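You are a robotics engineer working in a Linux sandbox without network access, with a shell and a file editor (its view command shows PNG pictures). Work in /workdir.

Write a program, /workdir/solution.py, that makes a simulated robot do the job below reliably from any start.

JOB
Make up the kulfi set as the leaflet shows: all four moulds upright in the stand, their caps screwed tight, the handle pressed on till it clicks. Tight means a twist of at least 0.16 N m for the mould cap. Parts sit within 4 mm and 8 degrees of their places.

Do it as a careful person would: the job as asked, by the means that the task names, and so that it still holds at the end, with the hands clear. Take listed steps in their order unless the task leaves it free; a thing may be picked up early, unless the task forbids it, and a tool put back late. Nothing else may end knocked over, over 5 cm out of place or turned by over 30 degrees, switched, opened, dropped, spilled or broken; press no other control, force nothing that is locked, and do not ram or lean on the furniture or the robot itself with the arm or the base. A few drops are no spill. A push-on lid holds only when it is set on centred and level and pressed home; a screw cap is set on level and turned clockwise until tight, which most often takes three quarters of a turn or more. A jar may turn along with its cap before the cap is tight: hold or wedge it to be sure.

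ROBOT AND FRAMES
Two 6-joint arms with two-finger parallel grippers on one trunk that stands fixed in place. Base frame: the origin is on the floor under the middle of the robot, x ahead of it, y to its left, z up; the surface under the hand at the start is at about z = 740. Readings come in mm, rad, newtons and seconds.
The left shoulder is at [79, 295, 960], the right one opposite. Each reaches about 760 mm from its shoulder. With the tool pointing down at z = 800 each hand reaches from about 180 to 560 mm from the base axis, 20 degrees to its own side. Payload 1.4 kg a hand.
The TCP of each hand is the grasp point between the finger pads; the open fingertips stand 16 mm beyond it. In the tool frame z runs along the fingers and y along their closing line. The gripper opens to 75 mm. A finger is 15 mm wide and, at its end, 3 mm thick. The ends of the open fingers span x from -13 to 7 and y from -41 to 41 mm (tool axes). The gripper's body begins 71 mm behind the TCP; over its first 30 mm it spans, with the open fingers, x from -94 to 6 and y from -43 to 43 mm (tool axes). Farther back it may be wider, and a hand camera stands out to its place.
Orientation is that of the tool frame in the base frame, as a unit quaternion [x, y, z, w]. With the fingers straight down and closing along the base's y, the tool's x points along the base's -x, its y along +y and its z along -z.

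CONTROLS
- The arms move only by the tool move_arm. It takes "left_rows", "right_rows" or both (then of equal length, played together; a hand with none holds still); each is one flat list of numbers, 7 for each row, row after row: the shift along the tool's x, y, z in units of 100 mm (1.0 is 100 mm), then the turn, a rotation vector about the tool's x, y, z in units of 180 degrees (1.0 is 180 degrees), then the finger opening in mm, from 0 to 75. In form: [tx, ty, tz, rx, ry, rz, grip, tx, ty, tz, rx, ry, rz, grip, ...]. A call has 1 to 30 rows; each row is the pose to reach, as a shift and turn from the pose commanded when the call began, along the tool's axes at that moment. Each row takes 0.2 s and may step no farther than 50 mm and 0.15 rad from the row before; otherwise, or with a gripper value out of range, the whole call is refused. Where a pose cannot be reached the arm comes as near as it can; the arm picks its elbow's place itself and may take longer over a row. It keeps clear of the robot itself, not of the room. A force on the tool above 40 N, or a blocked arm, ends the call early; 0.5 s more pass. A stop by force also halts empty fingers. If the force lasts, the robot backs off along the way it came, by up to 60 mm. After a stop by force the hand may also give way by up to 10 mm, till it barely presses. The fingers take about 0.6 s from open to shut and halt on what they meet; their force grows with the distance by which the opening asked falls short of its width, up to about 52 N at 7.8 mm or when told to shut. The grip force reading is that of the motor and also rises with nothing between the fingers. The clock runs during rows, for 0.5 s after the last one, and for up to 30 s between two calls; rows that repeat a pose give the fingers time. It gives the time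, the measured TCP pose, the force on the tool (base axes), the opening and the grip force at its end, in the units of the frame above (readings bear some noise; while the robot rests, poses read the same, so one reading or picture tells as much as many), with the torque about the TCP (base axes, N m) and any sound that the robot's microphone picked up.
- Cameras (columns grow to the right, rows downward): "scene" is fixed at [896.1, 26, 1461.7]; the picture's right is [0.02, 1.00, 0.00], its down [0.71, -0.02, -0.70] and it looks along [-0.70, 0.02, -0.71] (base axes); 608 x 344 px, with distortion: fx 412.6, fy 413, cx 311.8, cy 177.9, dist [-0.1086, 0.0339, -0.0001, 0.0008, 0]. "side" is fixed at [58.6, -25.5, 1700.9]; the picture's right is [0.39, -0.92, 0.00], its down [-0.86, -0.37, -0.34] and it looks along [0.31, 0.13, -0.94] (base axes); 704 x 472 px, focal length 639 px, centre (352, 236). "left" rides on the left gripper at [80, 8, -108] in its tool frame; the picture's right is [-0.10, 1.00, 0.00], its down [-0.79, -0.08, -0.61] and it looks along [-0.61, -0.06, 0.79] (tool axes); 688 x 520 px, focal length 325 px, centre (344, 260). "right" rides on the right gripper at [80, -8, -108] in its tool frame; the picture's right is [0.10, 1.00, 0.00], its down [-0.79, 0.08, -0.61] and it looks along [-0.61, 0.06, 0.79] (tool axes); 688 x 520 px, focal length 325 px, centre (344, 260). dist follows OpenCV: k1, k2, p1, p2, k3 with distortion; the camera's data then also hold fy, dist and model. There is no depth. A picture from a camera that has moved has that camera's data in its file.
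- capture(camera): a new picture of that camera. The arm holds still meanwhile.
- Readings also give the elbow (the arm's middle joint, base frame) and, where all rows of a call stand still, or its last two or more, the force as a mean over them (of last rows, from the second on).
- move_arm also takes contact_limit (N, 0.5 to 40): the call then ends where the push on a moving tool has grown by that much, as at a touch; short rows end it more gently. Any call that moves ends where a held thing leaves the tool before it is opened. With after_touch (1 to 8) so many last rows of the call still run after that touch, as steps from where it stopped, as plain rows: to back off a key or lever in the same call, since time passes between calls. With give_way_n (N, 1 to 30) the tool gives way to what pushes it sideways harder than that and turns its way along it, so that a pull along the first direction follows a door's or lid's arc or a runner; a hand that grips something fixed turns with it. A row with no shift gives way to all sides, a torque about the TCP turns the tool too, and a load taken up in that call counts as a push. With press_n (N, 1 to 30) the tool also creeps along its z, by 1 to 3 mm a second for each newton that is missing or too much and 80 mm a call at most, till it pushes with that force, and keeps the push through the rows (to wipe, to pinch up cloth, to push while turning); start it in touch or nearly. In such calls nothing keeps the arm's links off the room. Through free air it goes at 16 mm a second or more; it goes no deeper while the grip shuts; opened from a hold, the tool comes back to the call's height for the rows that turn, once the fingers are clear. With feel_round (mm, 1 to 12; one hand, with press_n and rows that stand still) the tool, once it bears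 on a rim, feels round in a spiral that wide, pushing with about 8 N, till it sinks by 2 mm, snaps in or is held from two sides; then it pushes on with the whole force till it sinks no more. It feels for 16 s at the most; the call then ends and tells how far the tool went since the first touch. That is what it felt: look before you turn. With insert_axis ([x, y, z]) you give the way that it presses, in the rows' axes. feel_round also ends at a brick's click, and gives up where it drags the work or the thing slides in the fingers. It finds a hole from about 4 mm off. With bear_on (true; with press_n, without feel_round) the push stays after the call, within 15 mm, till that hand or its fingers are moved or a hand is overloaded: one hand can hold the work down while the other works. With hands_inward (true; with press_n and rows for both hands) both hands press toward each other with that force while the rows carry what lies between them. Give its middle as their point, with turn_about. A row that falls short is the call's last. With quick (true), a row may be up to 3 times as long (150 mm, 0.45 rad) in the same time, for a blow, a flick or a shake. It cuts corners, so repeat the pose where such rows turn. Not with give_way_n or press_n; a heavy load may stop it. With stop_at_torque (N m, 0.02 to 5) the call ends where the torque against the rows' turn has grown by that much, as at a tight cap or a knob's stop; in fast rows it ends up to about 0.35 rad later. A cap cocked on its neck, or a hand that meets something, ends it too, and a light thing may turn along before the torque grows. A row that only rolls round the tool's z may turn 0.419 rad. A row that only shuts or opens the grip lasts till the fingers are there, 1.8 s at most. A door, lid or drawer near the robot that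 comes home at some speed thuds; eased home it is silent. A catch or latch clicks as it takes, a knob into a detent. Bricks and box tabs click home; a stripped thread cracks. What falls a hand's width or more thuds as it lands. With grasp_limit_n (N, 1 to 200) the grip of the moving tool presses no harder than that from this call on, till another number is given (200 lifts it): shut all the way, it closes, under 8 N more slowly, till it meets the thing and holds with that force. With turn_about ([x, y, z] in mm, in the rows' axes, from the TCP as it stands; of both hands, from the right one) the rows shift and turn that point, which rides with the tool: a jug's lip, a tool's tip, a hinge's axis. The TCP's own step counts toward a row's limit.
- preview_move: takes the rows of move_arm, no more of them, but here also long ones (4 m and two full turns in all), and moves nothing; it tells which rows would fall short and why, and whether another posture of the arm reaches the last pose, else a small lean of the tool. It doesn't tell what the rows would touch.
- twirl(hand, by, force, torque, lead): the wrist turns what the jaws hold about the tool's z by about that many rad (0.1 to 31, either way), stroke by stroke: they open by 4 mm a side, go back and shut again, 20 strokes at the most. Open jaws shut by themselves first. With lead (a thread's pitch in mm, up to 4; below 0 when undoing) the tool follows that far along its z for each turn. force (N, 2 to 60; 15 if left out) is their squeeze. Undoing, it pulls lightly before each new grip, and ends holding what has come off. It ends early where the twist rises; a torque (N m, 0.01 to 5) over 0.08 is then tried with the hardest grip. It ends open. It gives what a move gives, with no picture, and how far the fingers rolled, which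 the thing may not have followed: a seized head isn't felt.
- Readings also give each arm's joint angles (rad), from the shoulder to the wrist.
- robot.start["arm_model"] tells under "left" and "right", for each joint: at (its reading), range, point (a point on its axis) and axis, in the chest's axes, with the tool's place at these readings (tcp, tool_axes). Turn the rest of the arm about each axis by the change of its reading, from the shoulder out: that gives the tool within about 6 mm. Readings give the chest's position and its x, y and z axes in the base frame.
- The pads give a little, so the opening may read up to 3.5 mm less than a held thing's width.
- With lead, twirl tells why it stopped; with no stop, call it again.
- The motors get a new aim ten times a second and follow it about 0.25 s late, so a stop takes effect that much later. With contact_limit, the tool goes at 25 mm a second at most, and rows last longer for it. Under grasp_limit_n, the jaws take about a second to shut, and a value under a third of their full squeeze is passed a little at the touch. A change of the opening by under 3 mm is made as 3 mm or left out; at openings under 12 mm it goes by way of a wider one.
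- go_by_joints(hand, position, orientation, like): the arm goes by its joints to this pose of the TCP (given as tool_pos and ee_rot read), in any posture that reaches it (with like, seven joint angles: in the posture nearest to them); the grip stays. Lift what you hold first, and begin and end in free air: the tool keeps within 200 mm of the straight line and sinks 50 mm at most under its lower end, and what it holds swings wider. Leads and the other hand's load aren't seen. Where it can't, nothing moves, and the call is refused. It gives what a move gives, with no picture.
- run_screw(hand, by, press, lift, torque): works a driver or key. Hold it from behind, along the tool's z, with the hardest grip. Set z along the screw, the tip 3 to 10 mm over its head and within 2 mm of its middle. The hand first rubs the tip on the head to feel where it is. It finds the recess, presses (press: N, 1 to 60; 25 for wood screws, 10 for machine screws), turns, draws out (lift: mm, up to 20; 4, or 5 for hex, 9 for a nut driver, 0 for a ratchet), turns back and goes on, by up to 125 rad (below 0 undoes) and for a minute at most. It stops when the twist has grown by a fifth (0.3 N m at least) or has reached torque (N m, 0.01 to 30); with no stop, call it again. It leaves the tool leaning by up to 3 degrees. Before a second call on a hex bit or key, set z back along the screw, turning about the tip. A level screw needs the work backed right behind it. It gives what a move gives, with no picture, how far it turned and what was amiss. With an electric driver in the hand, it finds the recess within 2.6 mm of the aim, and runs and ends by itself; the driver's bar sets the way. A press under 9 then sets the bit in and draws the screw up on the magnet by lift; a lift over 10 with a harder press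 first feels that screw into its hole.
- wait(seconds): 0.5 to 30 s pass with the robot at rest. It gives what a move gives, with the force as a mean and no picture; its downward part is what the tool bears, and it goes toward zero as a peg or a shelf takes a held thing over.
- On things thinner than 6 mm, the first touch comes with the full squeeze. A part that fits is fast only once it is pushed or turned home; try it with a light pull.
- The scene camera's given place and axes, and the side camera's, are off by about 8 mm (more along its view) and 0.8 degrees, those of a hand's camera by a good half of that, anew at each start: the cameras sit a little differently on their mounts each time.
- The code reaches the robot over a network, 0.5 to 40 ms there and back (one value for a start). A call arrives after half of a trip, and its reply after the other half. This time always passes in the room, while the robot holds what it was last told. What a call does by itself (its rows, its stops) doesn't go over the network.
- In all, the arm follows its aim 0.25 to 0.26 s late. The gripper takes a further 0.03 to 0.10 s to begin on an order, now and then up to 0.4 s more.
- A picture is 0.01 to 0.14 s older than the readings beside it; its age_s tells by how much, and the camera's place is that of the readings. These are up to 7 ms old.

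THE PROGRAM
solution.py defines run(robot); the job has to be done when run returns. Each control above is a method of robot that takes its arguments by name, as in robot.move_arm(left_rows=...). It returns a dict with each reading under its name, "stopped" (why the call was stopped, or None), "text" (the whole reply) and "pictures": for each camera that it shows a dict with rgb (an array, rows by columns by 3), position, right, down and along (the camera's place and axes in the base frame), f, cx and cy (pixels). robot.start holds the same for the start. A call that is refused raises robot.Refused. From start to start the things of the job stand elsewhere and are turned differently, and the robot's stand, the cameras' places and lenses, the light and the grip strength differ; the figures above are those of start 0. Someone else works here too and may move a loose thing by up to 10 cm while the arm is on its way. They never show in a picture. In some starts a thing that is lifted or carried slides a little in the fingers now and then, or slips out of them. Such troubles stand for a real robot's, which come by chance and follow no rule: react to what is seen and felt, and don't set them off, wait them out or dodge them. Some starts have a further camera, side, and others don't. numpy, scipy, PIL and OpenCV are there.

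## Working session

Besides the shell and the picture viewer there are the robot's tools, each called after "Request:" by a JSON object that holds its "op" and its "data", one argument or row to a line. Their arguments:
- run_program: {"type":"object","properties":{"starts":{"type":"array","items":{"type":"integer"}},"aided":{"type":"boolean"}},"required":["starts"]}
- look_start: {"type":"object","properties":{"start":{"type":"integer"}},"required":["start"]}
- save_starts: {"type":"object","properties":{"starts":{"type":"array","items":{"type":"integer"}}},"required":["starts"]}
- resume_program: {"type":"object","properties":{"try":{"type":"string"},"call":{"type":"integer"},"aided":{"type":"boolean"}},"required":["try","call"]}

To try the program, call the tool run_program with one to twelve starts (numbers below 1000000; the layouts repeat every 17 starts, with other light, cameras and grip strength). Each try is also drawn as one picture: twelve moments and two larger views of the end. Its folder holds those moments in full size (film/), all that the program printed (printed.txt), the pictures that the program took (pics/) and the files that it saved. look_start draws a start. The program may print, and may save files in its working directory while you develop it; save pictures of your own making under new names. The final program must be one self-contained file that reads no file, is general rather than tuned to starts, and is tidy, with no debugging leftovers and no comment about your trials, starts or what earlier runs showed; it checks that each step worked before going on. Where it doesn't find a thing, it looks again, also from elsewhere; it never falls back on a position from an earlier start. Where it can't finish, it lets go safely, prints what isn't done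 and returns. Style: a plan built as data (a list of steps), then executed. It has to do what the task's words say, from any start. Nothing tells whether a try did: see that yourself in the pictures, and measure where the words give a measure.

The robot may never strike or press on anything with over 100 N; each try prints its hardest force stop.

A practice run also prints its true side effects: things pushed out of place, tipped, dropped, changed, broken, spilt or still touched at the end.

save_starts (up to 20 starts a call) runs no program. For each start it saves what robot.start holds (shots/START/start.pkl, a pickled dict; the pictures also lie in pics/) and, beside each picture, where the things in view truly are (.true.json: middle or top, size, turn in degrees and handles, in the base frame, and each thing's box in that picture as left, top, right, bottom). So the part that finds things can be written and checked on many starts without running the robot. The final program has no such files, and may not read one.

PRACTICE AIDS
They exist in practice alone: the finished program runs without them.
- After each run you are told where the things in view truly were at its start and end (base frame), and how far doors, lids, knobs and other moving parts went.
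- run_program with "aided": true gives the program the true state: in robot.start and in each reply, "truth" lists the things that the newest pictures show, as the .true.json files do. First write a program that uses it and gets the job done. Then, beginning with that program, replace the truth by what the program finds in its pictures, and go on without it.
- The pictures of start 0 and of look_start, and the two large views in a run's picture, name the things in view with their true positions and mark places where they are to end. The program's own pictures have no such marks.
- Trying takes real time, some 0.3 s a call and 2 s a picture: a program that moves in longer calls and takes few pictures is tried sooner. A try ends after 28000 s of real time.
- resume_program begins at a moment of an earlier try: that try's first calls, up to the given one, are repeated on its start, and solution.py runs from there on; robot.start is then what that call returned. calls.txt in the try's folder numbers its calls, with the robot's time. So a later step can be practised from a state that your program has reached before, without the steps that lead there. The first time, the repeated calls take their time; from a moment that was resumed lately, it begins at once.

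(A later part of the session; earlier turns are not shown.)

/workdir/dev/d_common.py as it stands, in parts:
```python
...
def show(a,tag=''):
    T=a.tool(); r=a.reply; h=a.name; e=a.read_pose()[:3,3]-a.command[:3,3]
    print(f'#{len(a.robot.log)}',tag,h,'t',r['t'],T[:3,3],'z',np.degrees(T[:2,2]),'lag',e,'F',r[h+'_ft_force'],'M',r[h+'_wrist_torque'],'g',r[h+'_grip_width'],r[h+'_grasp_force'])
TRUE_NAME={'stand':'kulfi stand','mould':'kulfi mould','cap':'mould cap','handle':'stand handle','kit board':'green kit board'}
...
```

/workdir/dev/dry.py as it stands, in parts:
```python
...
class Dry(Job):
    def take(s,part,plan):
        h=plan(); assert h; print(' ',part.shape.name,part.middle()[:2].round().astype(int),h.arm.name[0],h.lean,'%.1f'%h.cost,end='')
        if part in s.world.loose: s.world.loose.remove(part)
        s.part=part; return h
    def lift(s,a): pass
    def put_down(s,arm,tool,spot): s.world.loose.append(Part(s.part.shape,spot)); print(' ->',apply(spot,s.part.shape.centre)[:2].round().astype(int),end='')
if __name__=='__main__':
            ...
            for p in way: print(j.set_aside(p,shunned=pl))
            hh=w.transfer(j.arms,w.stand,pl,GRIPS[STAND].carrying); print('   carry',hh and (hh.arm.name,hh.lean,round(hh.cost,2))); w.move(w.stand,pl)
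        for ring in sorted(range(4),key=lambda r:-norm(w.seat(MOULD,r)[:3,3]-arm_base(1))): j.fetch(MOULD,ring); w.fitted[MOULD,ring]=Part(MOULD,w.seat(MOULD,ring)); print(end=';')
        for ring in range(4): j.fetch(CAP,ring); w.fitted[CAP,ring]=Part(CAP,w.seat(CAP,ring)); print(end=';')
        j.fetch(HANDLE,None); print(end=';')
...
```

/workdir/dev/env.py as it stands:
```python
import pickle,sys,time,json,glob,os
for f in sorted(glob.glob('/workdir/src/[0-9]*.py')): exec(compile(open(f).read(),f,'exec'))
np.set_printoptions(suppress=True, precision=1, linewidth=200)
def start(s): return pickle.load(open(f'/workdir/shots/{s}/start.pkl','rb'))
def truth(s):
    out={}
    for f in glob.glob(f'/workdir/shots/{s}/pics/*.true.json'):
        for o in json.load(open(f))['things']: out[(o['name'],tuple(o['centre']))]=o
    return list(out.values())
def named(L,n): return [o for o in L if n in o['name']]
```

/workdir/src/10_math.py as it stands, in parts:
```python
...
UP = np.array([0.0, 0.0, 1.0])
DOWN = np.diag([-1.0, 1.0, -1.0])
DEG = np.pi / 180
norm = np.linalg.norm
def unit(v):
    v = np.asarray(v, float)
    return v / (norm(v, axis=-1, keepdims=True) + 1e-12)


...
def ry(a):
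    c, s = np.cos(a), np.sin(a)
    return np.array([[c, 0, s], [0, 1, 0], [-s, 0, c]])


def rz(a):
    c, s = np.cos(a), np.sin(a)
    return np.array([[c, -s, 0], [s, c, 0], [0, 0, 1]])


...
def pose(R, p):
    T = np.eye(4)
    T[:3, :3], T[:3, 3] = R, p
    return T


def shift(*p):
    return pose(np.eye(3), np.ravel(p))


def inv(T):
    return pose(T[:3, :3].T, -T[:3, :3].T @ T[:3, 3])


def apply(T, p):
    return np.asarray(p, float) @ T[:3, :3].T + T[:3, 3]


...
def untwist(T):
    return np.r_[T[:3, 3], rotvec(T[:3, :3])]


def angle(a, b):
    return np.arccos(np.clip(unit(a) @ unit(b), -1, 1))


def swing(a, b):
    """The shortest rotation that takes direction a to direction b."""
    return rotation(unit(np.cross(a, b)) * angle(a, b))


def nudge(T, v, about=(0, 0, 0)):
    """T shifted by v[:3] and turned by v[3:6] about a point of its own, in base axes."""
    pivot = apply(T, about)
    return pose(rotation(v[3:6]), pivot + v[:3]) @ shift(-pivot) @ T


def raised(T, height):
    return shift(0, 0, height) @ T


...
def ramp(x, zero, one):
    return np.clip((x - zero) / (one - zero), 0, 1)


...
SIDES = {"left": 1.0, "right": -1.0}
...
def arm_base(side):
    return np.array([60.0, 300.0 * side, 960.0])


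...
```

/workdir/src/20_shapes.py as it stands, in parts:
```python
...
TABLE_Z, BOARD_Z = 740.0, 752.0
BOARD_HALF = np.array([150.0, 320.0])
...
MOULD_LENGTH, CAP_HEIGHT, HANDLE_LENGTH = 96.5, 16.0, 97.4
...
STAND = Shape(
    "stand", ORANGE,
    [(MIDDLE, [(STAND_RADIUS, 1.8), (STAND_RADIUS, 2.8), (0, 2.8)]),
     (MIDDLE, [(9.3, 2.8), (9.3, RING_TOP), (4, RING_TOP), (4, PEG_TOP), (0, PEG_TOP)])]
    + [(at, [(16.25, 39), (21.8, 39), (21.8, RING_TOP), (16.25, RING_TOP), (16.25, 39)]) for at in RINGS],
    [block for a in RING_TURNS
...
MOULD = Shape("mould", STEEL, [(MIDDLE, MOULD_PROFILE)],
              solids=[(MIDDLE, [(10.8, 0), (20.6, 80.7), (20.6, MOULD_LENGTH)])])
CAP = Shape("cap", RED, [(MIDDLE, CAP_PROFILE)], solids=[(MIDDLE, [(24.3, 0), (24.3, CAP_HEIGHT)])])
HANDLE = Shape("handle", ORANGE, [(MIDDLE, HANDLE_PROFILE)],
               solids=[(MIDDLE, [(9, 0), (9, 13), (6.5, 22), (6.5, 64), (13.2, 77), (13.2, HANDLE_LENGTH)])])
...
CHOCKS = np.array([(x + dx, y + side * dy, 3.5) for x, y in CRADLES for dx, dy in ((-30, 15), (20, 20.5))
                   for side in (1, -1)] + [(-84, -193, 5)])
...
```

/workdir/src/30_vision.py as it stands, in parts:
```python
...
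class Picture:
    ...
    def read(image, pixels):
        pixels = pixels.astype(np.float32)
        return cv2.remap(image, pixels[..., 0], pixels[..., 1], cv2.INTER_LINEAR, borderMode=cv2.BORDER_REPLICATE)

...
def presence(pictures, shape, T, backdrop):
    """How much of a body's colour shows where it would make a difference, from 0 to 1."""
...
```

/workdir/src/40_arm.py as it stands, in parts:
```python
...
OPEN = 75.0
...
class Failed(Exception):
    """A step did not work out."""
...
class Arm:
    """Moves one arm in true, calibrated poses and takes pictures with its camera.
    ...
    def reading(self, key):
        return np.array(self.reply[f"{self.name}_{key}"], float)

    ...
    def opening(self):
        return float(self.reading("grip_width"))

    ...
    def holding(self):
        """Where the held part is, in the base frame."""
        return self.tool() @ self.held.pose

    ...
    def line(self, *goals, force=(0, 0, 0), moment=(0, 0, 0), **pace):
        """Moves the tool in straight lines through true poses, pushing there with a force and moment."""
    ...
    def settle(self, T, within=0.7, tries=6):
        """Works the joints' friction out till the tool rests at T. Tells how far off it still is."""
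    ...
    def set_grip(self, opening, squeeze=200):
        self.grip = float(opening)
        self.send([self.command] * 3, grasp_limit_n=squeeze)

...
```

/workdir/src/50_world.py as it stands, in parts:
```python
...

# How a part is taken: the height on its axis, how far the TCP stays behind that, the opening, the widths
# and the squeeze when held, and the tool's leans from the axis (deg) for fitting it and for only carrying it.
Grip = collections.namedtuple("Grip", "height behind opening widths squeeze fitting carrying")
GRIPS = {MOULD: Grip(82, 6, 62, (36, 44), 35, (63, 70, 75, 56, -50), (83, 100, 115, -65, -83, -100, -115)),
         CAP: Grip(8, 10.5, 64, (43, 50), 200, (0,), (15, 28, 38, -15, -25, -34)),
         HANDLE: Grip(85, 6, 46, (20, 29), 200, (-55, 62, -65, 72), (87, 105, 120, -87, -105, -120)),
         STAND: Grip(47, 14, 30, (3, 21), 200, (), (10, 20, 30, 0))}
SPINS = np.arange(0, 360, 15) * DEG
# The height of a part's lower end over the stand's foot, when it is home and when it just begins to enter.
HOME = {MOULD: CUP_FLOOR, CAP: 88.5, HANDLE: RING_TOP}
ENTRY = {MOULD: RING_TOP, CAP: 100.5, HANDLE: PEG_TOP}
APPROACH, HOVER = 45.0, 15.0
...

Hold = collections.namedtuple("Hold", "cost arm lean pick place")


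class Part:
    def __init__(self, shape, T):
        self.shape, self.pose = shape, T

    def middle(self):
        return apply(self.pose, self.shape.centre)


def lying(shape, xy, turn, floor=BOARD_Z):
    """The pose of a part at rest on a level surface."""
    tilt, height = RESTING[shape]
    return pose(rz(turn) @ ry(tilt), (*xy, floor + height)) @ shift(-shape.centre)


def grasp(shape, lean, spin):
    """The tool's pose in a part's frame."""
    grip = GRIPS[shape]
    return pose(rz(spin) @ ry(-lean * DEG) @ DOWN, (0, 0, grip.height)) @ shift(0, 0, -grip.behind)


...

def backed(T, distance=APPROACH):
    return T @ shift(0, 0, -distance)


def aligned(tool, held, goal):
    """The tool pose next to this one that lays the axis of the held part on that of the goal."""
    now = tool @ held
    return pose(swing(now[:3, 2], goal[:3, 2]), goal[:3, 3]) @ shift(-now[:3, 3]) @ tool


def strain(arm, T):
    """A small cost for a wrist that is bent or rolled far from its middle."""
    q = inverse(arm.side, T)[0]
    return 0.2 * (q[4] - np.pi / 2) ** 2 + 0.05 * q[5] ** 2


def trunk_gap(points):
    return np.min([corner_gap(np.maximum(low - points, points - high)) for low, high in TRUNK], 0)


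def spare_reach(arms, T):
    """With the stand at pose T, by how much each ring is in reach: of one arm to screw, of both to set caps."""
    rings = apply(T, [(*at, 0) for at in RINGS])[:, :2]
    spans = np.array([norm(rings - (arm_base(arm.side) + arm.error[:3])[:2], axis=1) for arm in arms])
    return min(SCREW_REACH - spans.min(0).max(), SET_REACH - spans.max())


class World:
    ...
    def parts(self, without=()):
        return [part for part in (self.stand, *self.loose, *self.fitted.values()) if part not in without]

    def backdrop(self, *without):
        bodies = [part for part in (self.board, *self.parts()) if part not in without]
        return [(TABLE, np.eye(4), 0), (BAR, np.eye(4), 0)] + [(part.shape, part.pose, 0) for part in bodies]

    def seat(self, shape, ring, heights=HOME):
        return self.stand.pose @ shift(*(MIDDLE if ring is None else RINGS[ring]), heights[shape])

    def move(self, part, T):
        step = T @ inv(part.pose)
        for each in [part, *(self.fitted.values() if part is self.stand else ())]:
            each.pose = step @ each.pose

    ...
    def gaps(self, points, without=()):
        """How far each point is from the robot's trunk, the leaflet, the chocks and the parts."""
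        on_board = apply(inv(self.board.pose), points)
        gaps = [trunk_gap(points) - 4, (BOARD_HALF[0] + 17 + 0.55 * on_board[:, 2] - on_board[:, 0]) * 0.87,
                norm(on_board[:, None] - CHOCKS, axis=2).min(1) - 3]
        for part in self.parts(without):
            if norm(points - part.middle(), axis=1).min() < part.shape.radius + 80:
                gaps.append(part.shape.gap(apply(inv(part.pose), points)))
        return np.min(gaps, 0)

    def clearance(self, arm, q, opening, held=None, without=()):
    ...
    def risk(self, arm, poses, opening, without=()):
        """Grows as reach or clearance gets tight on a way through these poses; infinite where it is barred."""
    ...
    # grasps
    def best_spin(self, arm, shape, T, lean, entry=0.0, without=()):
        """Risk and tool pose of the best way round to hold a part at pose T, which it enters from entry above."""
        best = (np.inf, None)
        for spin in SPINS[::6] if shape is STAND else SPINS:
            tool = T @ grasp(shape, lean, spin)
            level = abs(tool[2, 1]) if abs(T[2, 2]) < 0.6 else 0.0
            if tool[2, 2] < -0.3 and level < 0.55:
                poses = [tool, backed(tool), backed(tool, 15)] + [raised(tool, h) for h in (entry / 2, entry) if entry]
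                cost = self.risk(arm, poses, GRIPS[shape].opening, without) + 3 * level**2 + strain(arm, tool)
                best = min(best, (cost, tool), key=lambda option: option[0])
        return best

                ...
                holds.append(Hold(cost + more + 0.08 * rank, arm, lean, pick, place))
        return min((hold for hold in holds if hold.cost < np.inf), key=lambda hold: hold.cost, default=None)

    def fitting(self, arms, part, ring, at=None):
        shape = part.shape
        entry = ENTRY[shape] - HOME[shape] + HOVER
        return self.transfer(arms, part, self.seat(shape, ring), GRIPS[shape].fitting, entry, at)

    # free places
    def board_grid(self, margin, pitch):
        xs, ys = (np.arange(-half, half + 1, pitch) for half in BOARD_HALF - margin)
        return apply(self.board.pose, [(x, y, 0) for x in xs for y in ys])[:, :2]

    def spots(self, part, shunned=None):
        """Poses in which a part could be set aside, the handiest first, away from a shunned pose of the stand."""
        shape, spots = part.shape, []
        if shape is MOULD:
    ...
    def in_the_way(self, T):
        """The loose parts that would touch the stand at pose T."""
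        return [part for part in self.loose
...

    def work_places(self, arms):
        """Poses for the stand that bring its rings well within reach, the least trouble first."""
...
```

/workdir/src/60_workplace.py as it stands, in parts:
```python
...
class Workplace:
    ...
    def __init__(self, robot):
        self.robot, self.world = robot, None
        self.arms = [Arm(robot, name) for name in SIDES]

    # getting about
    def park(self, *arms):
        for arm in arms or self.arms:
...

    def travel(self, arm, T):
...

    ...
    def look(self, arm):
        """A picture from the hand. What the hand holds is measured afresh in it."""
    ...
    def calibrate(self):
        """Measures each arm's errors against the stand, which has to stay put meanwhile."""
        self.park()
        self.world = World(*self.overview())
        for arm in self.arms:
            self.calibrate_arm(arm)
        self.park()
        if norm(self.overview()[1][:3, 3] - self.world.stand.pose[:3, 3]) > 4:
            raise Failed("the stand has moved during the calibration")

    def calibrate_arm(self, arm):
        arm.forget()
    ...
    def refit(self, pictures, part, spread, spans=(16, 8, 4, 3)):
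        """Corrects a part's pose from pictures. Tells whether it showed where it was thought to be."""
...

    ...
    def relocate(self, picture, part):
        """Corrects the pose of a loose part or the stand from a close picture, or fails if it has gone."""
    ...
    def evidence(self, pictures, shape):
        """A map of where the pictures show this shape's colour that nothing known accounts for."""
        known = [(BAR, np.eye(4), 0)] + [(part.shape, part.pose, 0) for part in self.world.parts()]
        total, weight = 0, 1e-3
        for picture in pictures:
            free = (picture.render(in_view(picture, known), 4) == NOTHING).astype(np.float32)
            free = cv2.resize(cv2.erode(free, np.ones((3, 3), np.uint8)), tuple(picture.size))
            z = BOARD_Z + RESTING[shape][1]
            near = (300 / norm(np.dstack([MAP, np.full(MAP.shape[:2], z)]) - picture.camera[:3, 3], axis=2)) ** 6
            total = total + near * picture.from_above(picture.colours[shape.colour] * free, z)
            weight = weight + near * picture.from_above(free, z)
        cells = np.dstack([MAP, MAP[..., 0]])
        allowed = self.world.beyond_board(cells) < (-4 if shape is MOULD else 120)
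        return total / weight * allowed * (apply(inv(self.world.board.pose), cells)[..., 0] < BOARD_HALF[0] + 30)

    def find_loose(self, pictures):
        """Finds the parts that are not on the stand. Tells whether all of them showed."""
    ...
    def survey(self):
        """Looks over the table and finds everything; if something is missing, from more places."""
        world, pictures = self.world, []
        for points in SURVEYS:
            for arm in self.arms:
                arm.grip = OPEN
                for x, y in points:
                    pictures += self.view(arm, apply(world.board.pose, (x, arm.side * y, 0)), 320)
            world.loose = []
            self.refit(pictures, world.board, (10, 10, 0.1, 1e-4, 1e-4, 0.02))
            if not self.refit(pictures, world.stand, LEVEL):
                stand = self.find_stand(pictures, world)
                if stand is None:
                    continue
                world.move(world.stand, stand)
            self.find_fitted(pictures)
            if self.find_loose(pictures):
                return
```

```bash
cd /workdir && python3 - <<'E'
import re
def sub(f,a,b,n=1):
    s=open(f).read(); assert s.count(a)>=1,(f,a); open(f,'w').write(s.replace(a,b) if n==0 else s.replace(a,b,n))
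W='src/50_world.py'
sub(W,'''# How a part is taken: the height on its axis, how far the TCP stays behind that, the opening, the widths
# and the squeeze when held, and the tool's leans from the axis (deg) for fitting it and for only carrying it.
Grip = collections.namedtuple("Grip", "height behind opening widths squeeze fitting carrying")
GRIPS = {MOULD: Grip(82, 6, 62, (36, 44), 35, (63, 70, 75, 56, -50), (83, 100, 115, -65, -83, -100, -115)),
         CAP: Grip(8, 10.5, 64, (43, 50), 200, (0,), (15, 28, 38, -15, -25, -34)),
         HANDLE: Grip(85, 6, 46, (20, 29), 200, (-55, 62, -65, 72), (87, 105, 120, -87, -105, -120)),
         STAND: Grip(47, 14, 30, (3, 21), 200, (), (10, 20, 30, 0))}
''','''def grasps(height, behind, *leans):
    """Tool poses in a part's frame: aimed at a height on its axis, leaning from that axis by so many degrees."""
    return [pose(ry(-lean * DEG) @ DOWN, (0, 0, height)) @ shift(0, 0, -behind) for lean in leans]


# How a part is taken: the opening before, the widths and the squeeze when it is held, and the grasps
# for fitting it to the stand and for only carrying it, the handiest first.
Grip = collections.namedtuple("Grip", "opening widths squeeze fitting carrying")
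GRIPS = {MOULD: Grip(62, (36, 44), 35, grasps(82, 6, 63, 70, 75, 56, -50),
                     grasps(82, 6, 83, -83, 70, 100, -100, -65, 56, 115, -115, -50)),
         CAP: Grip(64, (43, 50), 200, grasps(8, 10.5, 0), grasps(8, 10.5, 0, 15, -15, -25, 28, -34, 38)),
         HANDLE: Grip(46, (9, 29), 200, grasps(85, 6, -55, 62, -65, 72),
                      grasps(45, 6, 87, -87, 70, -70, 105, -105, 55, -55, 120, -120) + grasps(85, 6, 87, -87, 120, -120)),
         STAND: Grip(30, (3, 21), 200, [], grasps(47, 14, 10, 20, 30, 0))}
''')
s=open(W).read()
a=s.index('def grasp(shape, lean, spin):'); b=s.index('def backed(')
s=s[:a]+s[b:]
s=s.replace('Hold = collections.namedtuple("Hold", "cost arm lean pick place")','Hold = collections.namedtuple("Hold", "cost arm pick")')
s=s.replace('''        """How far each point is from the robot's trunk, the leaflet, the chocks and the parts."""
        on_board = apply(inv(self.board.pose), points)
        gaps = [trunk_gap(points) - 4, (BOARD_HALF[0] + 17 + 0.55 * on_board[:, 2] - on_board[:, 0]) * 0.87,
                norm(on_board[:, None] - CHOCKS, axis=2).min(1) - 3]
''','''        """How far each point is from the robot's trunk, the leaflet, the chocks and the parts.

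        The leaflet leans back somewhere beyond the board, so that room is shunned rather than barred.
        """
        on_board = apply(inv(self.board.pose), points)
        leaflet = (BOARD_HALF[0] + 17 + 0.55 * on_board[:, 2] - on_board[:, 0]) * 0.87
        gaps = [trunk_gap(points) - 4, np.maximum(leaflet, 7.5 + 0.15 * leaflet),
                norm(on_board[:, None] - CHOCKS, axis=2).min(1) - 3]
''')
a=s.index('    def best_spin('); b=s.index('    # free places')
s=s[:a]+'''    def best_spin(self, arm, shape, T, grasp, entry=0.0, without=()):
        """Cost and tool pose of the best way round for a grasp on a part at T, which it enters from entry above."""
        best = (np.inf, None)
        for spin in SPINS[::6] if shape is STAND else SPINS:
            tool = T @ pose(rz(spin), np.zeros(3)) @ grasp
            level = abs(tool[2, 1]) if abs(T[2, 2]) < 0.6 else 0.0
            if tool[2, 2] < -0.2 and level < 0.55:
                poses = [tool, backed(tool), backed(tool, 15)] + [raised(tool, h) for h in (entry / 2, entry) if entry]
                cost = self.risk(arm, poses, GRIPS[shape].opening, without) + 3 * level**2 + strain(arm, tool)
                best = min(best, (cost, tool), key=lambda option: option[0])
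        return best

    def transfer(self, arms, part, goal, choice, entry=0.0, at=None):
        """The best Hold, from a choice of grasps, that takes a part (as it lies, or from at) to a goal, or None."""
        holds = []
        for arm, (rank, grasp) in itertools.product(arms, enumerate(choice)):
            least = min([hold.cost for hold in holds], default=np.inf) - 0.08 * rank
            if least > 0:
                cost, pick = self.best_spin(arm, part.shape, part.pose if at is None else at, grasp, without=[part])
                if cost < least:
                    cost += self.best_spin(arm, part.shape, goal, grasp, entry, [part])[0]
                    holds.append(Hold(cost + 0.08 * rank, arm, pick))
        return min((hold for hold in holds if hold.cost < np.inf), key=lambda hold: hold.cost, default=None)

    def fitting(self, arms, part, ring, at=None):
        shape = part.shape
        return self.transfer(arms, part, self.seat(shape, ring), GRIPS[shape].fitting, travel_in(shape), at)

'''+s[b:]
s=s.replace('''def backed(''','''def travel_in(shape):
    """From how far above its home a part is brought straight down."""
    return ENTRY[shape] - HOME[shape] + HOVER


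def backed(''',1)
open(W,'w').write(s)
sub('src/60_workplace.py','''        return total / weight * allowed * (apply(inv(self.world.board.pose), cells)[..., 0] < BOARD_HALF[0] + 30)''',
'''        off_leaflet = ramp(apply(inv(self.world.board.pose), cells)[..., 0] - BOARD_HALF[0], 150, 20)
        return total / weight * allowed * off_leaflet''')
E
cat > src/70_job.py <<'E'
# ---------------------------------------------------------------- the steps of the job

EASY = 1.6
# Screwing: the mould is wedged in its ring by a push down and toward the stand's middle (N).
WEDGE_DOWN, WEDGE_ACROSS = 25.0, 8.0
STROKE, MOST_STROKES = 190 * DEG, 9
TIGHT = 0.24


def cost_of(hold):
    return hold.cost if hold else np.inf


def rolled(T, a):
    return T @ pose(rz(a), np.zeros(3))


def spiral(T, radius, turns, wag=0.0):
    """Poses that wind out from T and in again, level, wagging clockwise and back about the vertical."""
    steps = np.linspace(0, 1, 8 * turns + 1)[1:]
    winding = zip(radius * np.minimum(steps / 0.8, (1 - steps) / 0.2), 2 * np.pi * turns * steps, steps)
    return [nudge(T, np.array([r * np.cos(a), r * np.sin(a), 0, 0, 0, -wag * np.sin(np.pi * s)])) for r, a, s in winding]


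class Job(Workplace):
    """The steps. Each one checks its result and raises Failed if that is not as it should be."""

    # taking and leaving
    def take(self, part, plan):
        """Picks up a part with the Hold that plan() gives for it as it lies. Returns the arm that has it."""
        world, grip = self.world, GRIPS[part.shape]
        for _ in range(4):
            hold = plan()
            if not hold:
                raise Failed(f"no way to take the {part.shape.name} as it lies")
            arm, before = hold.arm, part.pose
            arm.grip = grip.opening
            self.travel(arm, backed(hold.pick))
            self.relocate(self.look(arm), part)
            pick = part.pose @ inv(before) @ hold.pick
            change = untwist(inv(hold.pick) @ pick)
            if norm(change[:3]) < 8 and norm(change[3:]) < 0.15 and world.risk(arm, [pick], grip.opening, [part]) < np.inf:
                break
        else:
            raise Failed(f"the {part.shape.name} does not keep still")
        self.come_down(arm, pick)
        self.shut(arm, part.shape)
        arm.held = Part(part.shape, inv(arm.tool()) @ part.pose)
        if part in world.loose:
            world.loose.remove(part)
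        return arm

    def come_down(self, arm, T):
        """Brings the open fingers down round something."""
        arm.line(backed(T, 22), rest=1)
        arm.settle(backed(T, 22), 1.5)
        arm.line(T, mm=10, rest=1)
        if arm.settle(T, 1.0, tries=3) > 3.5:
            raise Failed("the fingers came down on something")

    def shut(self, arm, shape):
        grip = GRIPS[shape]
        arm.set_grip(0, grip.squeeze)
        if not grip.widths[0] < arm.opening() < grip.widths[1]:
            raise Failed(f"the fingers shut on {arm.opening():.0f} mm, not on the {shape.name}")

    def lift(self, arm, height=50):
        arm.line(backed(arm.tool(), height), mm=20, rest=1)
        self.look(arm)

    def let_go(self, arm, opening):
        """Takes the load off the arm, opens the fingers and draws them back."""
        T = arm.tool()
        arm.trim = np.zeros(6)
        arm.line(T, rest=1)
        arm.set_grip(opening)
        arm.held = None
        arm.line(backed(T), mm=20)

    def way_round(self, arm, goal, entry=0.0):
        """The best tool pose that puts the held part at a goal, or None."""
        return self.world.best_spin(arm, arm.held.shape, goal, inv(arm.held.pose), entry)[1]

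    def put_down(self, arm, spots):
        """Sets the held part down at the first of these poses on the table that suits the way it is held."""
        shape = arm.held.shape
        for spot in spots:
            tool = self.way_round(arm, spot)
            if tool is not None:
                break
        else:
            raise Failed(f"there is nowhere to put the {shape.name} down")
        goal = lambda: aligned(tool, arm.held.pose, spot)
        self.travel(arm, raised(goal(), 35))
        self.look(arm)
        arm.line(raised(goal(), 12), rest=1)
        arm.settle(raised(goal(), 12), 1.2)
        arm.line(goal(), force=-1.5 * UP, mm=5, rest=1)
        part = Part(shape, arm.holding())
        if part.middle()[2] > apply(spot, shape.centre)[2] + 5:
            raise Failed(f"something is in the way of the {shape.name}")
        self.let_go(arm, GRIPS[shape].opening)
        self.world.loose.append(part)
        self.relocate(self.look(arm), part)

    def set_aside(self, part, onward=lambda spot: 0.0, shunned=None):
        """Moves a loose part to a free spot, where its onward way is easy. Tells whether there was one."""
        world, choice = self.world, GRIPS[part.shape].carrying
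        if not world.transfer(self.arms, part, part.pose, choice):
            return False
        least, best, spots = np.inf, None, world.spots(part, shunned)[:60]
        for rank, spot in enumerate(spots):
            cost = 0.1 * rank + onward(spot) if 0.1 * rank < least else np.inf
            if cost < least:
                cost += cost_of(world.transfer(self.arms, part, spot, choice))
                least, best = min((least, best), (cost, spot), key=lambda option: option[0])
        if best is not None:
            arm = self.take(part, lambda: world.transfer(self.arms, part, best, choice))
            self.lift(arm)
            self.put_down(arm, [best] + spots)
        return best is not None

    def fetch(self, shape, ring):
        """Picks up a part of this shape in a way that suits its place, first moving things if need be."""
        world = self.world
        for _ in range(4):
            costs = {part: cost_of(world.fitting(self.arms, part, ring)) for part in world.loose if part.shape is shape}
            if not costs:
                raise Failed(f"no loose {shape.name} is to be seen")
            easiest = min(costs, key=costs.get)
            if costs[easiest] > EASY and any(self.bring_nearer(part, ring) for part in costs):
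                continue
            if costs[easiest] < np.inf:
                arm = self.take(easiest, lambda: world.fitting(self.arms, easiest, ring))
                self.lift(arm)
                return arm
            crowding = {other: min(norm(other.middle() - part.middle()) for part in costs)
                        for other in world.loose if other not in costs}
            if not any(crowding[other] < 130 and self.set_aside(other) for other in sorted(crowding, key=crowding.get)):
                break
        raise Failed(f"no {shape.name} lies so that it can be taken")

    def bring_nearer(self, part, ring):
        def onward(spot):
            cost = cost_of(self.world.fitting(self.arms, part, ring, spot))
            return cost if cost < EASY - 0.3 else np.inf

        return self.set_aside(part, onward)

    # the stand
    def bring_stand(self):
        """Moves the stand, no farther than need be, so that each ring can be worked from above."""
        world, stand = self.world, self.world.stand
        for place in world.work_places(self.arms)[:60:12]:
            if all(self.set_aside(part, shunned=place) for part in world.in_the_way(place)):
                break
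        else:
            raise Failed("there is no room for the stand within reach")
        arm = self.take(stand, lambda: world.transfer(self.arms, stand, place, GRIPS[STAND].carrying))
        start = arm.tool()
        end = shift(place[:3, 3] - stand.pose[:3, 3]) @ start
        arm.line(raised(start, 50), force=2.5 * UP, mm=10)
        arm.line(raised(end, 50), force=2.5 * UP, mm=15)
        arm.line(raised(end, 12), force=2.5 * UP, mm=10)
        arm.line(end, force=-1.0 * UP, mm=4, rest=1)
        world.move(stand, arm.holding())
        self.let_go(arm, GRIPS[STAND].opening)
        world.move(stand, lying(STAND, stand.pose[:2, 3], np.arctan2(*stand.pose[1::-1, 0])))
        self.relocate(self.look(arm), stand)

    # fitting parts
    def bring(self, shape, ring, height):
        """Fetches a part and holds it so high over the entry of its place.

        Returns the arm and a function that gives the tool's pose for any such height, by the newest pictures.
        """
        arm = self.fetch(shape, ring)
        tool = self.way_round(arm, self.world.seat(shape, ring), travel_in(shape))
        if tool is None:
            raise Failed(f"the {shape.name} sits awry in the fingers")
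        over = lambda height: aligned(tool, arm.held.pose, raised(self.world.seat(shape, ring, ENTRY), height))
        self.travel(arm, over(height))
        return arm, over

    def sunk(self, arm, ring):
        """How far the held part has gone in past the entry of its place."""
        return self.world.seat(arm.held.shape, ring, ENTRY)[2, 3] - arm.holding()[2, 3]

    def feel_in(self, arm, T, ring, depth, searches, wag=0.0):
        """Pushes the held part down from T, and feels about in spirals (force, radius) till it is so deep."""
        for force, radius in searches:
            arm.line(*(spiral(T, radius, 3, wag) if radius else [T]), force=-force * UP, mm=5, rest=1)
            if self.sunk(arm, ring) > depth:
                return
        raise Failed(f"the {arm.held.shape.name} does not go in")

    def confirm(self, arm, shape, ring):
        """Checks that a part that was just let go stands in its place."""
        world, picture = self.world, self.look(arm)
        part = Part(shape, world.seat(shape, ring))
        if (presence([picture], shape, part.pose, world.backdrop()) or 0) < 0.6:
            raise Failed(f"the {shape.name} is not in its place")
        world.fitted[shape, ring] = part

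    def seat_mould(self):
        """Puts a mould into the empty ring that lies farthest from the left arm."""
        world, depth = self.world, ENTRY[MOULD] - HOME[MOULD]
        ring = max((ring for ring in range(4) if (MOULD, ring) not in world.fitted),
                   key=lambda ring: norm(world.seat(MOULD, ring)[:3, 3] - arm_base(1)))
        arm, over = self.bring(MOULD, ring, HOVER)
        for height in (8, -24):
            self.relocate(self.look(arm), world.stand)
            arm.line(over(height), mm=10, rest=1)
            if arm.settle(over(height), 1.2, tries=4) > 6:
                raise Failed("the mould does not enter its ring")
        self.feel_in(arm, over(-depth), ring, depth - 2.5, [(2, 0), (3, 3), (4, 6)])
        self.let_go(arm, 56)
        self.confirm(arm, MOULD, ring)

    def set_cap(self, ring):
        world = self.world
        arm, over = self.bring(CAP, ring, 45)
        picture, mould = self.look(arm), world.fitted[MOULD, ring]
        self.relocate(picture, world.stand)
        self.refit([picture], mould, (1.5, 1.5, 0.5, 0.03, 0.03, 1e-3), (8, 5, 3, 3))
        to_mouth = shift(*(apply(mould.pose, (0, 0, MOULD_LENGTH)) - world.seat(CAP, ring)[:3, 3])[:2], 0)
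        arm.line(to_mouth @ over(5), mm=15, rest=1)
        arm.settle(to_mouth @ over(5), 0.6)
        self.feel_in(arm, to_mouth @ over(-2), ring, 4.5, [(6, 0), (8, 3), (12, 6), (16, 9)], wag=0.35)
        self.let_go(arm, 60)
        self.confirm(arm, CAP, ring)

    # screwing
    def screw_stance(self, ring):
        """The arm and the grasp on a cap from which a whole stroke can be turned most easily."""
        world, options = self.world, []
        cap = world.fitted[CAP, ring]
        for arm, spin in itertools.product(self.arms, SPINS):
            grasp = pose(rz(spin), np.zeros(3)) @ GRIPS[CAP].fitting[0]
            poses = [rolled(world.seat(CAP, ring) @ grasp, a) for a in np.linspace(0, STROKE, 7)]
            cost = world.risk(arm, poses + [backed(poses[0])], 58, [cap, world.fitted[MOULD, ring]])
            options.append((cost + 0.2 * max(strain(arm, T) for T in poses), arm, grasp))
        cost, arm, grasp = min(options, key=lambda option: option[0])
        if cost == np.inf:
            raise Failed("neither arm can turn the cap where it is")
        return arm, grasp

    def stroke(self, arm, ring, across):
        """Wedges the mould by its gripped cap, turns the cap clockwise and eases off. Gives the twists felt."""
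        start, twists = arm.tool(), []
        inward = unit((self.world.stand.pose[:3, 3] - start[:3, 3]) * (1, 1, 0))
        force = across * inward - WEDGE_DOWN * UP
        arm.trim = np.zeros(6)
        arm.line(start, force=-0.7 * WEDGE_DOWN * UP, mm=10)
        arm.line(arm.tool(), force=force, mm=10)
        for _ in range(5):
            T = arm.tool()
            if norm((T - start)[:3, 3]) > 22 or angle(T[:3, 2], start[:3, 2]) > 12 * DEG:
                raise Failed("the mould gives way")
            arm.line(*[rolled(T, a * STROKE / 5) for a in (0.25, 0.5, 0.75, 1)], force=force, mm=15, rad=0.145)
            twists.append(arm.reading("wrist_torque")[2])
        T = arm.tool()
        upright = pose(swing(T[:3, 2], start[:3, 2]) @ T[:3, :3], start[:3, 3])
        arm.line(upright, force=-0.4 * WEDGE_DOWN * UP, mm=10)
        arm.line(upright, mm=10)
        arm.set_grip(58)
        return twists

    def tighten_cap(self, ring):
        """Turns the cap stroke by stroke till it drags the wedged mould round with a twist well over tight."""
        world = self.world
        arm, grasp = self.screw_stance(ring)
        at = lambda: raised(world.seat(CAP, ring), 1) @ grasp
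        arm.grip = 58
        self.travel(arm, backed(at()))
        self.relocate(self.look(arm), world.stand)
        self.come_down(arm, at())
        for count in range(MOST_STROKES):
            self.shut(arm, CAP)
            twists = self.stroke(arm, ring, WEDGE_ACROSS + max(count - 3, 0))
            if count > 2 and np.median(twists[-3:]) > TIGHT:
                break
            arm.line(*[rolled(at(), a) for a in np.linspace(STROKE - 0.2, 0, 12)], rad=0.145, rest=1)
            self.relocate(self.look(arm), world.stand)
            arm.line(at(), rest=1)
            arm.settle(at(), 1.5, tries=3)
        else:
            raise Failed("the cap does not get tight")
        arm.line(backed(arm.tool()), mm=20)
        self.relocate(self.look(arm), world.stand)
        world.fitted[CAP, ring].home = True

    # the handle
    def set_handle(self):
        world = self.world
        arm, over = self.bring(HANDLE, None, HOVER)
        self.relocate(self.look(arm), world.stand)
        arm.line(over(5), mm=10, rest=1)
        arm.settle(over(5), 0.6)
        self.relocate(self.look(arm), world.stand)
        arm.line(over(3), rest=1)
        arm.settle(over(3), 0.5)
        self.feel_in(arm, over(-2), None, 3, [(3, 0), (4, 3), (6, 6)])
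        for force in (10, 18, 26, 32):
            arm.line(arm.tool(), force=-force * UP, mm=5, rest=1)
            self.sunk(arm, None)
            if "click" in arm.reply["text"]:
                break
        arm.line(over(-9), mm=10)
        self.let_go(arm, 46)
        self.confirm(arm, HANDLE, None)
        world.fitted[HANDLE, None].home = True

    # after a mishap
    def recover(self):
        """Gets both hands empty and clear. What a hand still holds is laid on the board."""
        for arm in self.arms:
            if arm.held and arm.held.shape is not STAND and arm.opening() > GRIPS[arm.held.shape].widths[0]:
                arm.line(raised(arm.tool(), 55), mm=15)
                self.put_down(arm, self.world.spots(Part(arm.held.shape, arm.holding())))
            elif arm.tool()[2, 3] < BOARD_Z + 170:
                self.let_go(arm, min(max(arm.opening() + 12, 30), OPEN) if arm.grip == 0 else arm.grip)
            arm.held = None
        self.surveyed = False
E
cat > src/90_run.py <<'E'
# ---------------------------------------------------------------- the plan

MOST_FAILURES = 14

Step = collections.namedtuple("Step", "title action arguments done")


def has(job, place):
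    return bool(job.world) and place in job.world.fitted


def is_home(job, place):
    return has(job, place) and job.world.fitted[place].home


def moulds_in(job):
    return sum(has(job, (MOULD, ring)) for ring in range(4))


def stand_in_reach(job):
    return bool(job.world) and (moulds_in(job) > 0 or spare_reach(job.arms, job.world.stand.pose) > 0)


PLAN = [
    Step("calibrate the arms", Job.calibrate, (), lambda job: job.calibrated),
    Step("find the parts", Job.survey, (), lambda job: job.surveyed),
    Step("bring the stand within reach", Job.bring_stand, (), stand_in_reach),
    *[Step(f"stand mould {n} upright", Job.seat_mould, (), lambda job, n=n: moulds_in(job) >= n) for n in (1, 2, 3, 4)],
    *[step for ring in range(4) for step in (
        Step(f"set cap {ring + 1} on", Job.set_cap, (ring,), lambda job, ring=ring: has(job, (CAP, ring))),
        Step(f"screw cap {ring + 1} tight", Job.tighten_cap, (ring,), lambda job, ring=ring: is_home(job, (CAP, ring))))],
    Step("set the handle on", Job.set_handle, (), lambda job: has(job, (HANDLE, None))),
]


def run(robot):
    """Does the first step that is not done, again and again. A step that fails is cleared up and tried anew."""
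    job, failures = Job(robot), 0
    while failures < MOST_FAILURES:
        step = next((step for step in PLAN if not step.done(job)), None)
        if step is None:
            break
        try:
            step.action(job, *step.arguments)
        except (Failed, robot.Refused) as trouble:
            print(f"Could not {step.title}: {trouble}.")
            failures += 1
            job.recover()
    job.park()
    left = [step.title for step in PLAN if not step.done(job)]
    print("Not done: " + "; ".join(left) + "." if left else "The kulfi set is made up.")
E
python3 - <<'E'
def sub(f,a,b,n=1):
    s=open(f).read(); assert s.count(a)>=1,(f,a); open(f,'w').write(s.replace(a,b,n))
sub('/workdir/src/50_world.py','''class Part:
    def __init__(self, shape, T):
        self.shape, self.pose = shape, T
''','''class Part:
    """A thing of the kit. home tells that it has been screwed tight or has clicked on."""

    def __init__(self, shape, T):
        self.shape, self.pose, self.home = shape, T, False
''')
F='/workdir/src/60_workplace.py'
sub(F,'''        self.arms = [Arm(robot, name) for name in SIDES]
''','''        self.arms = [Arm(robot, name) for name in SIDES]
        self.calibrated = self.surveyed = False
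''')
sub(F,'''            raise Failed("the stand has moved during the calibration")
''','''            raise Failed("the stand has moved during the calibration")
        self.calibrated = True
''')
sub(F,'''            if self.find_loose(pictures):
                return
''','''            self.surveyed = True
            if self.find_loose(pictures):
                return
        if not self.surveyed:
            raise Failed("the stand is not to be seen")
''')
sub('/workdir/dev/dry.py',"h.arm.name[0],h.lean,","h.arm.name[0],round(angle(-h.pick[:3,2],part.pose[:3,2])/DEG),")
sub('/workdir/dev/dry.py',"s.part=part; return h","s.part=part; return h.arm")
sub('/workdir/dev/dry.py',"def put_down(s,arm,tool,spot): s.world","def put_down(s,arm,spots): spot=spots[0]; s.world")
sub('/workdir/dev/dry.py',"hh.arm.name,hh.lean,","hh.arm.name,")
sub('/workdir/dev/dry.py',"w.fitted[CAP,ring]=Part(CAP,w.seat(CAP,ring)); print(end=';')","w.fitted[CAP,ring]=Part(CAP,w.seat(CAP,ring)); print(' screw',j.screw_stance(ring)[0].name[0],end=';')")
E
(timeout 550 python3 dev/dry.py 7 9 10 > /tmp/a.txt 2>&1 &  timeout 550 python3 dev/dry.py 14 16 0 > /tmp/b.txt 2>&1; wait); cat /tmp/a.txt /tmp/b.txt
```

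```text
7 board [415.   5.] spare -62.0 handle [317.0, 14.0, 763.0] 80 9
   stand to [361.2   5.2] 104.0 22.0 ['handle']
  handle [317  14] r 87 0.2 -> [ 353 -227]True
   carry ('left', np.float64(0.15))
  mould [348 270] l 70 0.1;  mould [348 195] l 70 0.2;  mould [483 195] l 100 0.2 -> [348 195]  mould [348 195] l 70 0.2;  mould [483 270] l 100 0.2 -> [348 195]  mould [348 195] l 70 0.3;  cap [ 321 -294] r 0 0.8 screw l;  cap [ 404 -281] r 0 0.2 screw l;  cap [ 423 -169] r 0 0.0 screw r;  FAILED no cap lies so that it can be taken [('cap', array([ 575., -265.,  757.])), ('handle', array([ 353.1, -226.9,  763.5]))]
   time 7
9 board [415. 105.] spare -122.0 handle [543.0, -124.0, 759.0] 0 9
   stand to [361.2   9.2] 141.0 19.0 ['cap']
  cap [397 -27] l 0 0.1 -> [336 186]True
   carry ('left', np.float64(0.04))
  mould [348 295] l 70 0.1;  mould [348 370] l 70 0.2;  mould [483 295] l 83 0.2 -> [348 295]  mould [348 295] l 70 0.2;  mould [483 370] l 100 0.2 -> [348 295]  mould [348 295] l 70 0.3;  cap [336 186] l 0 0.2 screw l;  cap [ 330 -155] r 0 0.2 screw l;  cap [ 496 -223] r 0 0.1 screw r;  cap [502 -45] r 0 0.6 screw r;  handle [ 543 -124] r 120 1.2 -> [ 353 -157]  handle [ 353 -157] r 72 0.6;   time 10
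10 board [315.  55.] spare -17.0 handle [210.0, -12.0, 763.0] 120 9
   stand to [349.2  15.2] 43.0 23.0 ['cap']
  cap [340 -69] r 0 0.0 -> [ 386 -224]True
   carry ('right', np.float64(0.05))
  mould [248 320] l 63 0.0;  mould [248 245] l 63 0.1;  mould [383 245] l 83 0.0 -> [248 245]  mould [248 245] l 63 0.1;  mould [383 320] l 83 0.0 -> [248 245]  mould [248 245] l 63 0.2;  cap [ 386 -224] r 0 0.7 screw l;  cap [ 339 -154] r 0 0.2 screw l;  cap [223  73] l 15 1.6 -> [ 356 -134]  cap [ 356 -134] r 0 0.0 screw r;  cap [ 225 -203] r 15 0.6 -> [ 356 -164]  cap [ 356 -164] r 0 0.2 screw r;  FAILED no handle lies so that it can be taken [('handle', array([210., -12., 763.]))]
   time 32
14 board [465.   5.] spare -106.0 handle [615.0, -293.0, 758.0] 30 9
   stand to [379.2  -2.8] 136.0 10.0 ['cap']
  cap [381 -70] r 0 0.0 -> [ 356 -274]True
   carry ('left', np.float64(0.25))
  mould [398 270] l 75 0.3;  mould [398 195] l 75 0.3;  mould [533 195] l 100 0.2 -> [398 195]  mould [398 195] l 75 0.3;  mould [533 270] l 100 0.2 -> [398 195]  mould [398 195] l 75 0.5;  cap [ 356 -274] r 0 1.0 screw l;  cap [ 465 -277] r 0 0.2 screw l;  cap [ 540 -287] r 0 0.2 screw r;  cap [ 574 -140] r 28 0.8 -> [ 386 -274]  cap [ 386 -274] r 0 0.3 screw r;  handle [ 615 -293] r 120 1.8 -> [ 373 -257]  handle [ 373 -257] r 72 0.5;   time 15
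16 board [315. -45.] spare -9.0 handle [433.0, -209.0, 763.0] 190 9
   stand to [349.2 -20.8] 29.0 19.0 []
   carry ('left', np.float64(0.05))
  mould [248 220] l 63 0.0;  mould [248 145] l 63 0.0;  mould [383 145] l 75 1.4;  mould [383 220] l 83 0.0 -> [248 145]  mould [248 145] l 63 0.1;  cap [ 356 -355] r 0 0.4 screw l;  cap [ 262 -322] r 0 0.1 screw l;  cap [ 482 -354] r 38 1.1 -> [ 386 -324]  cap [ 386 -324] r 0 0.0 screw r;  cap [ 220 -176] r 15 0.6 -> [ 386 -324]  cap [ 386 -324] r 0 0.1 screw r;  handle [ 433 -209] r 55 2.0;   time 19
0 board [365.  55.] spare -51.0 handle [266.0, -197.0, 763.0] 100 9
   stand to [359.2   7.2] 73.0 22.0 []
   carry ('left', np.float64(0.05))
  mould [298 320] l 63 0.0;  mould [298 245] l 63 0.0;  mould [433 245] l 83 0.0 -> [298 245]  mould [298 245] l 63 0.0;  mould [433 320] l 83 0.0 -> [298 245]  mould [298 245] l 63 0.2;  cap [ 289 -102] l 0 0.2 screw l;  cap [282 121] l 0 0.1 screw l;  cap [ 363 -234] r 0 0.0 screw r;  cap [ 456 -157] r 0 0.2 screw r;  handle [ 266 -197] r 72 1.2;   time 5
```

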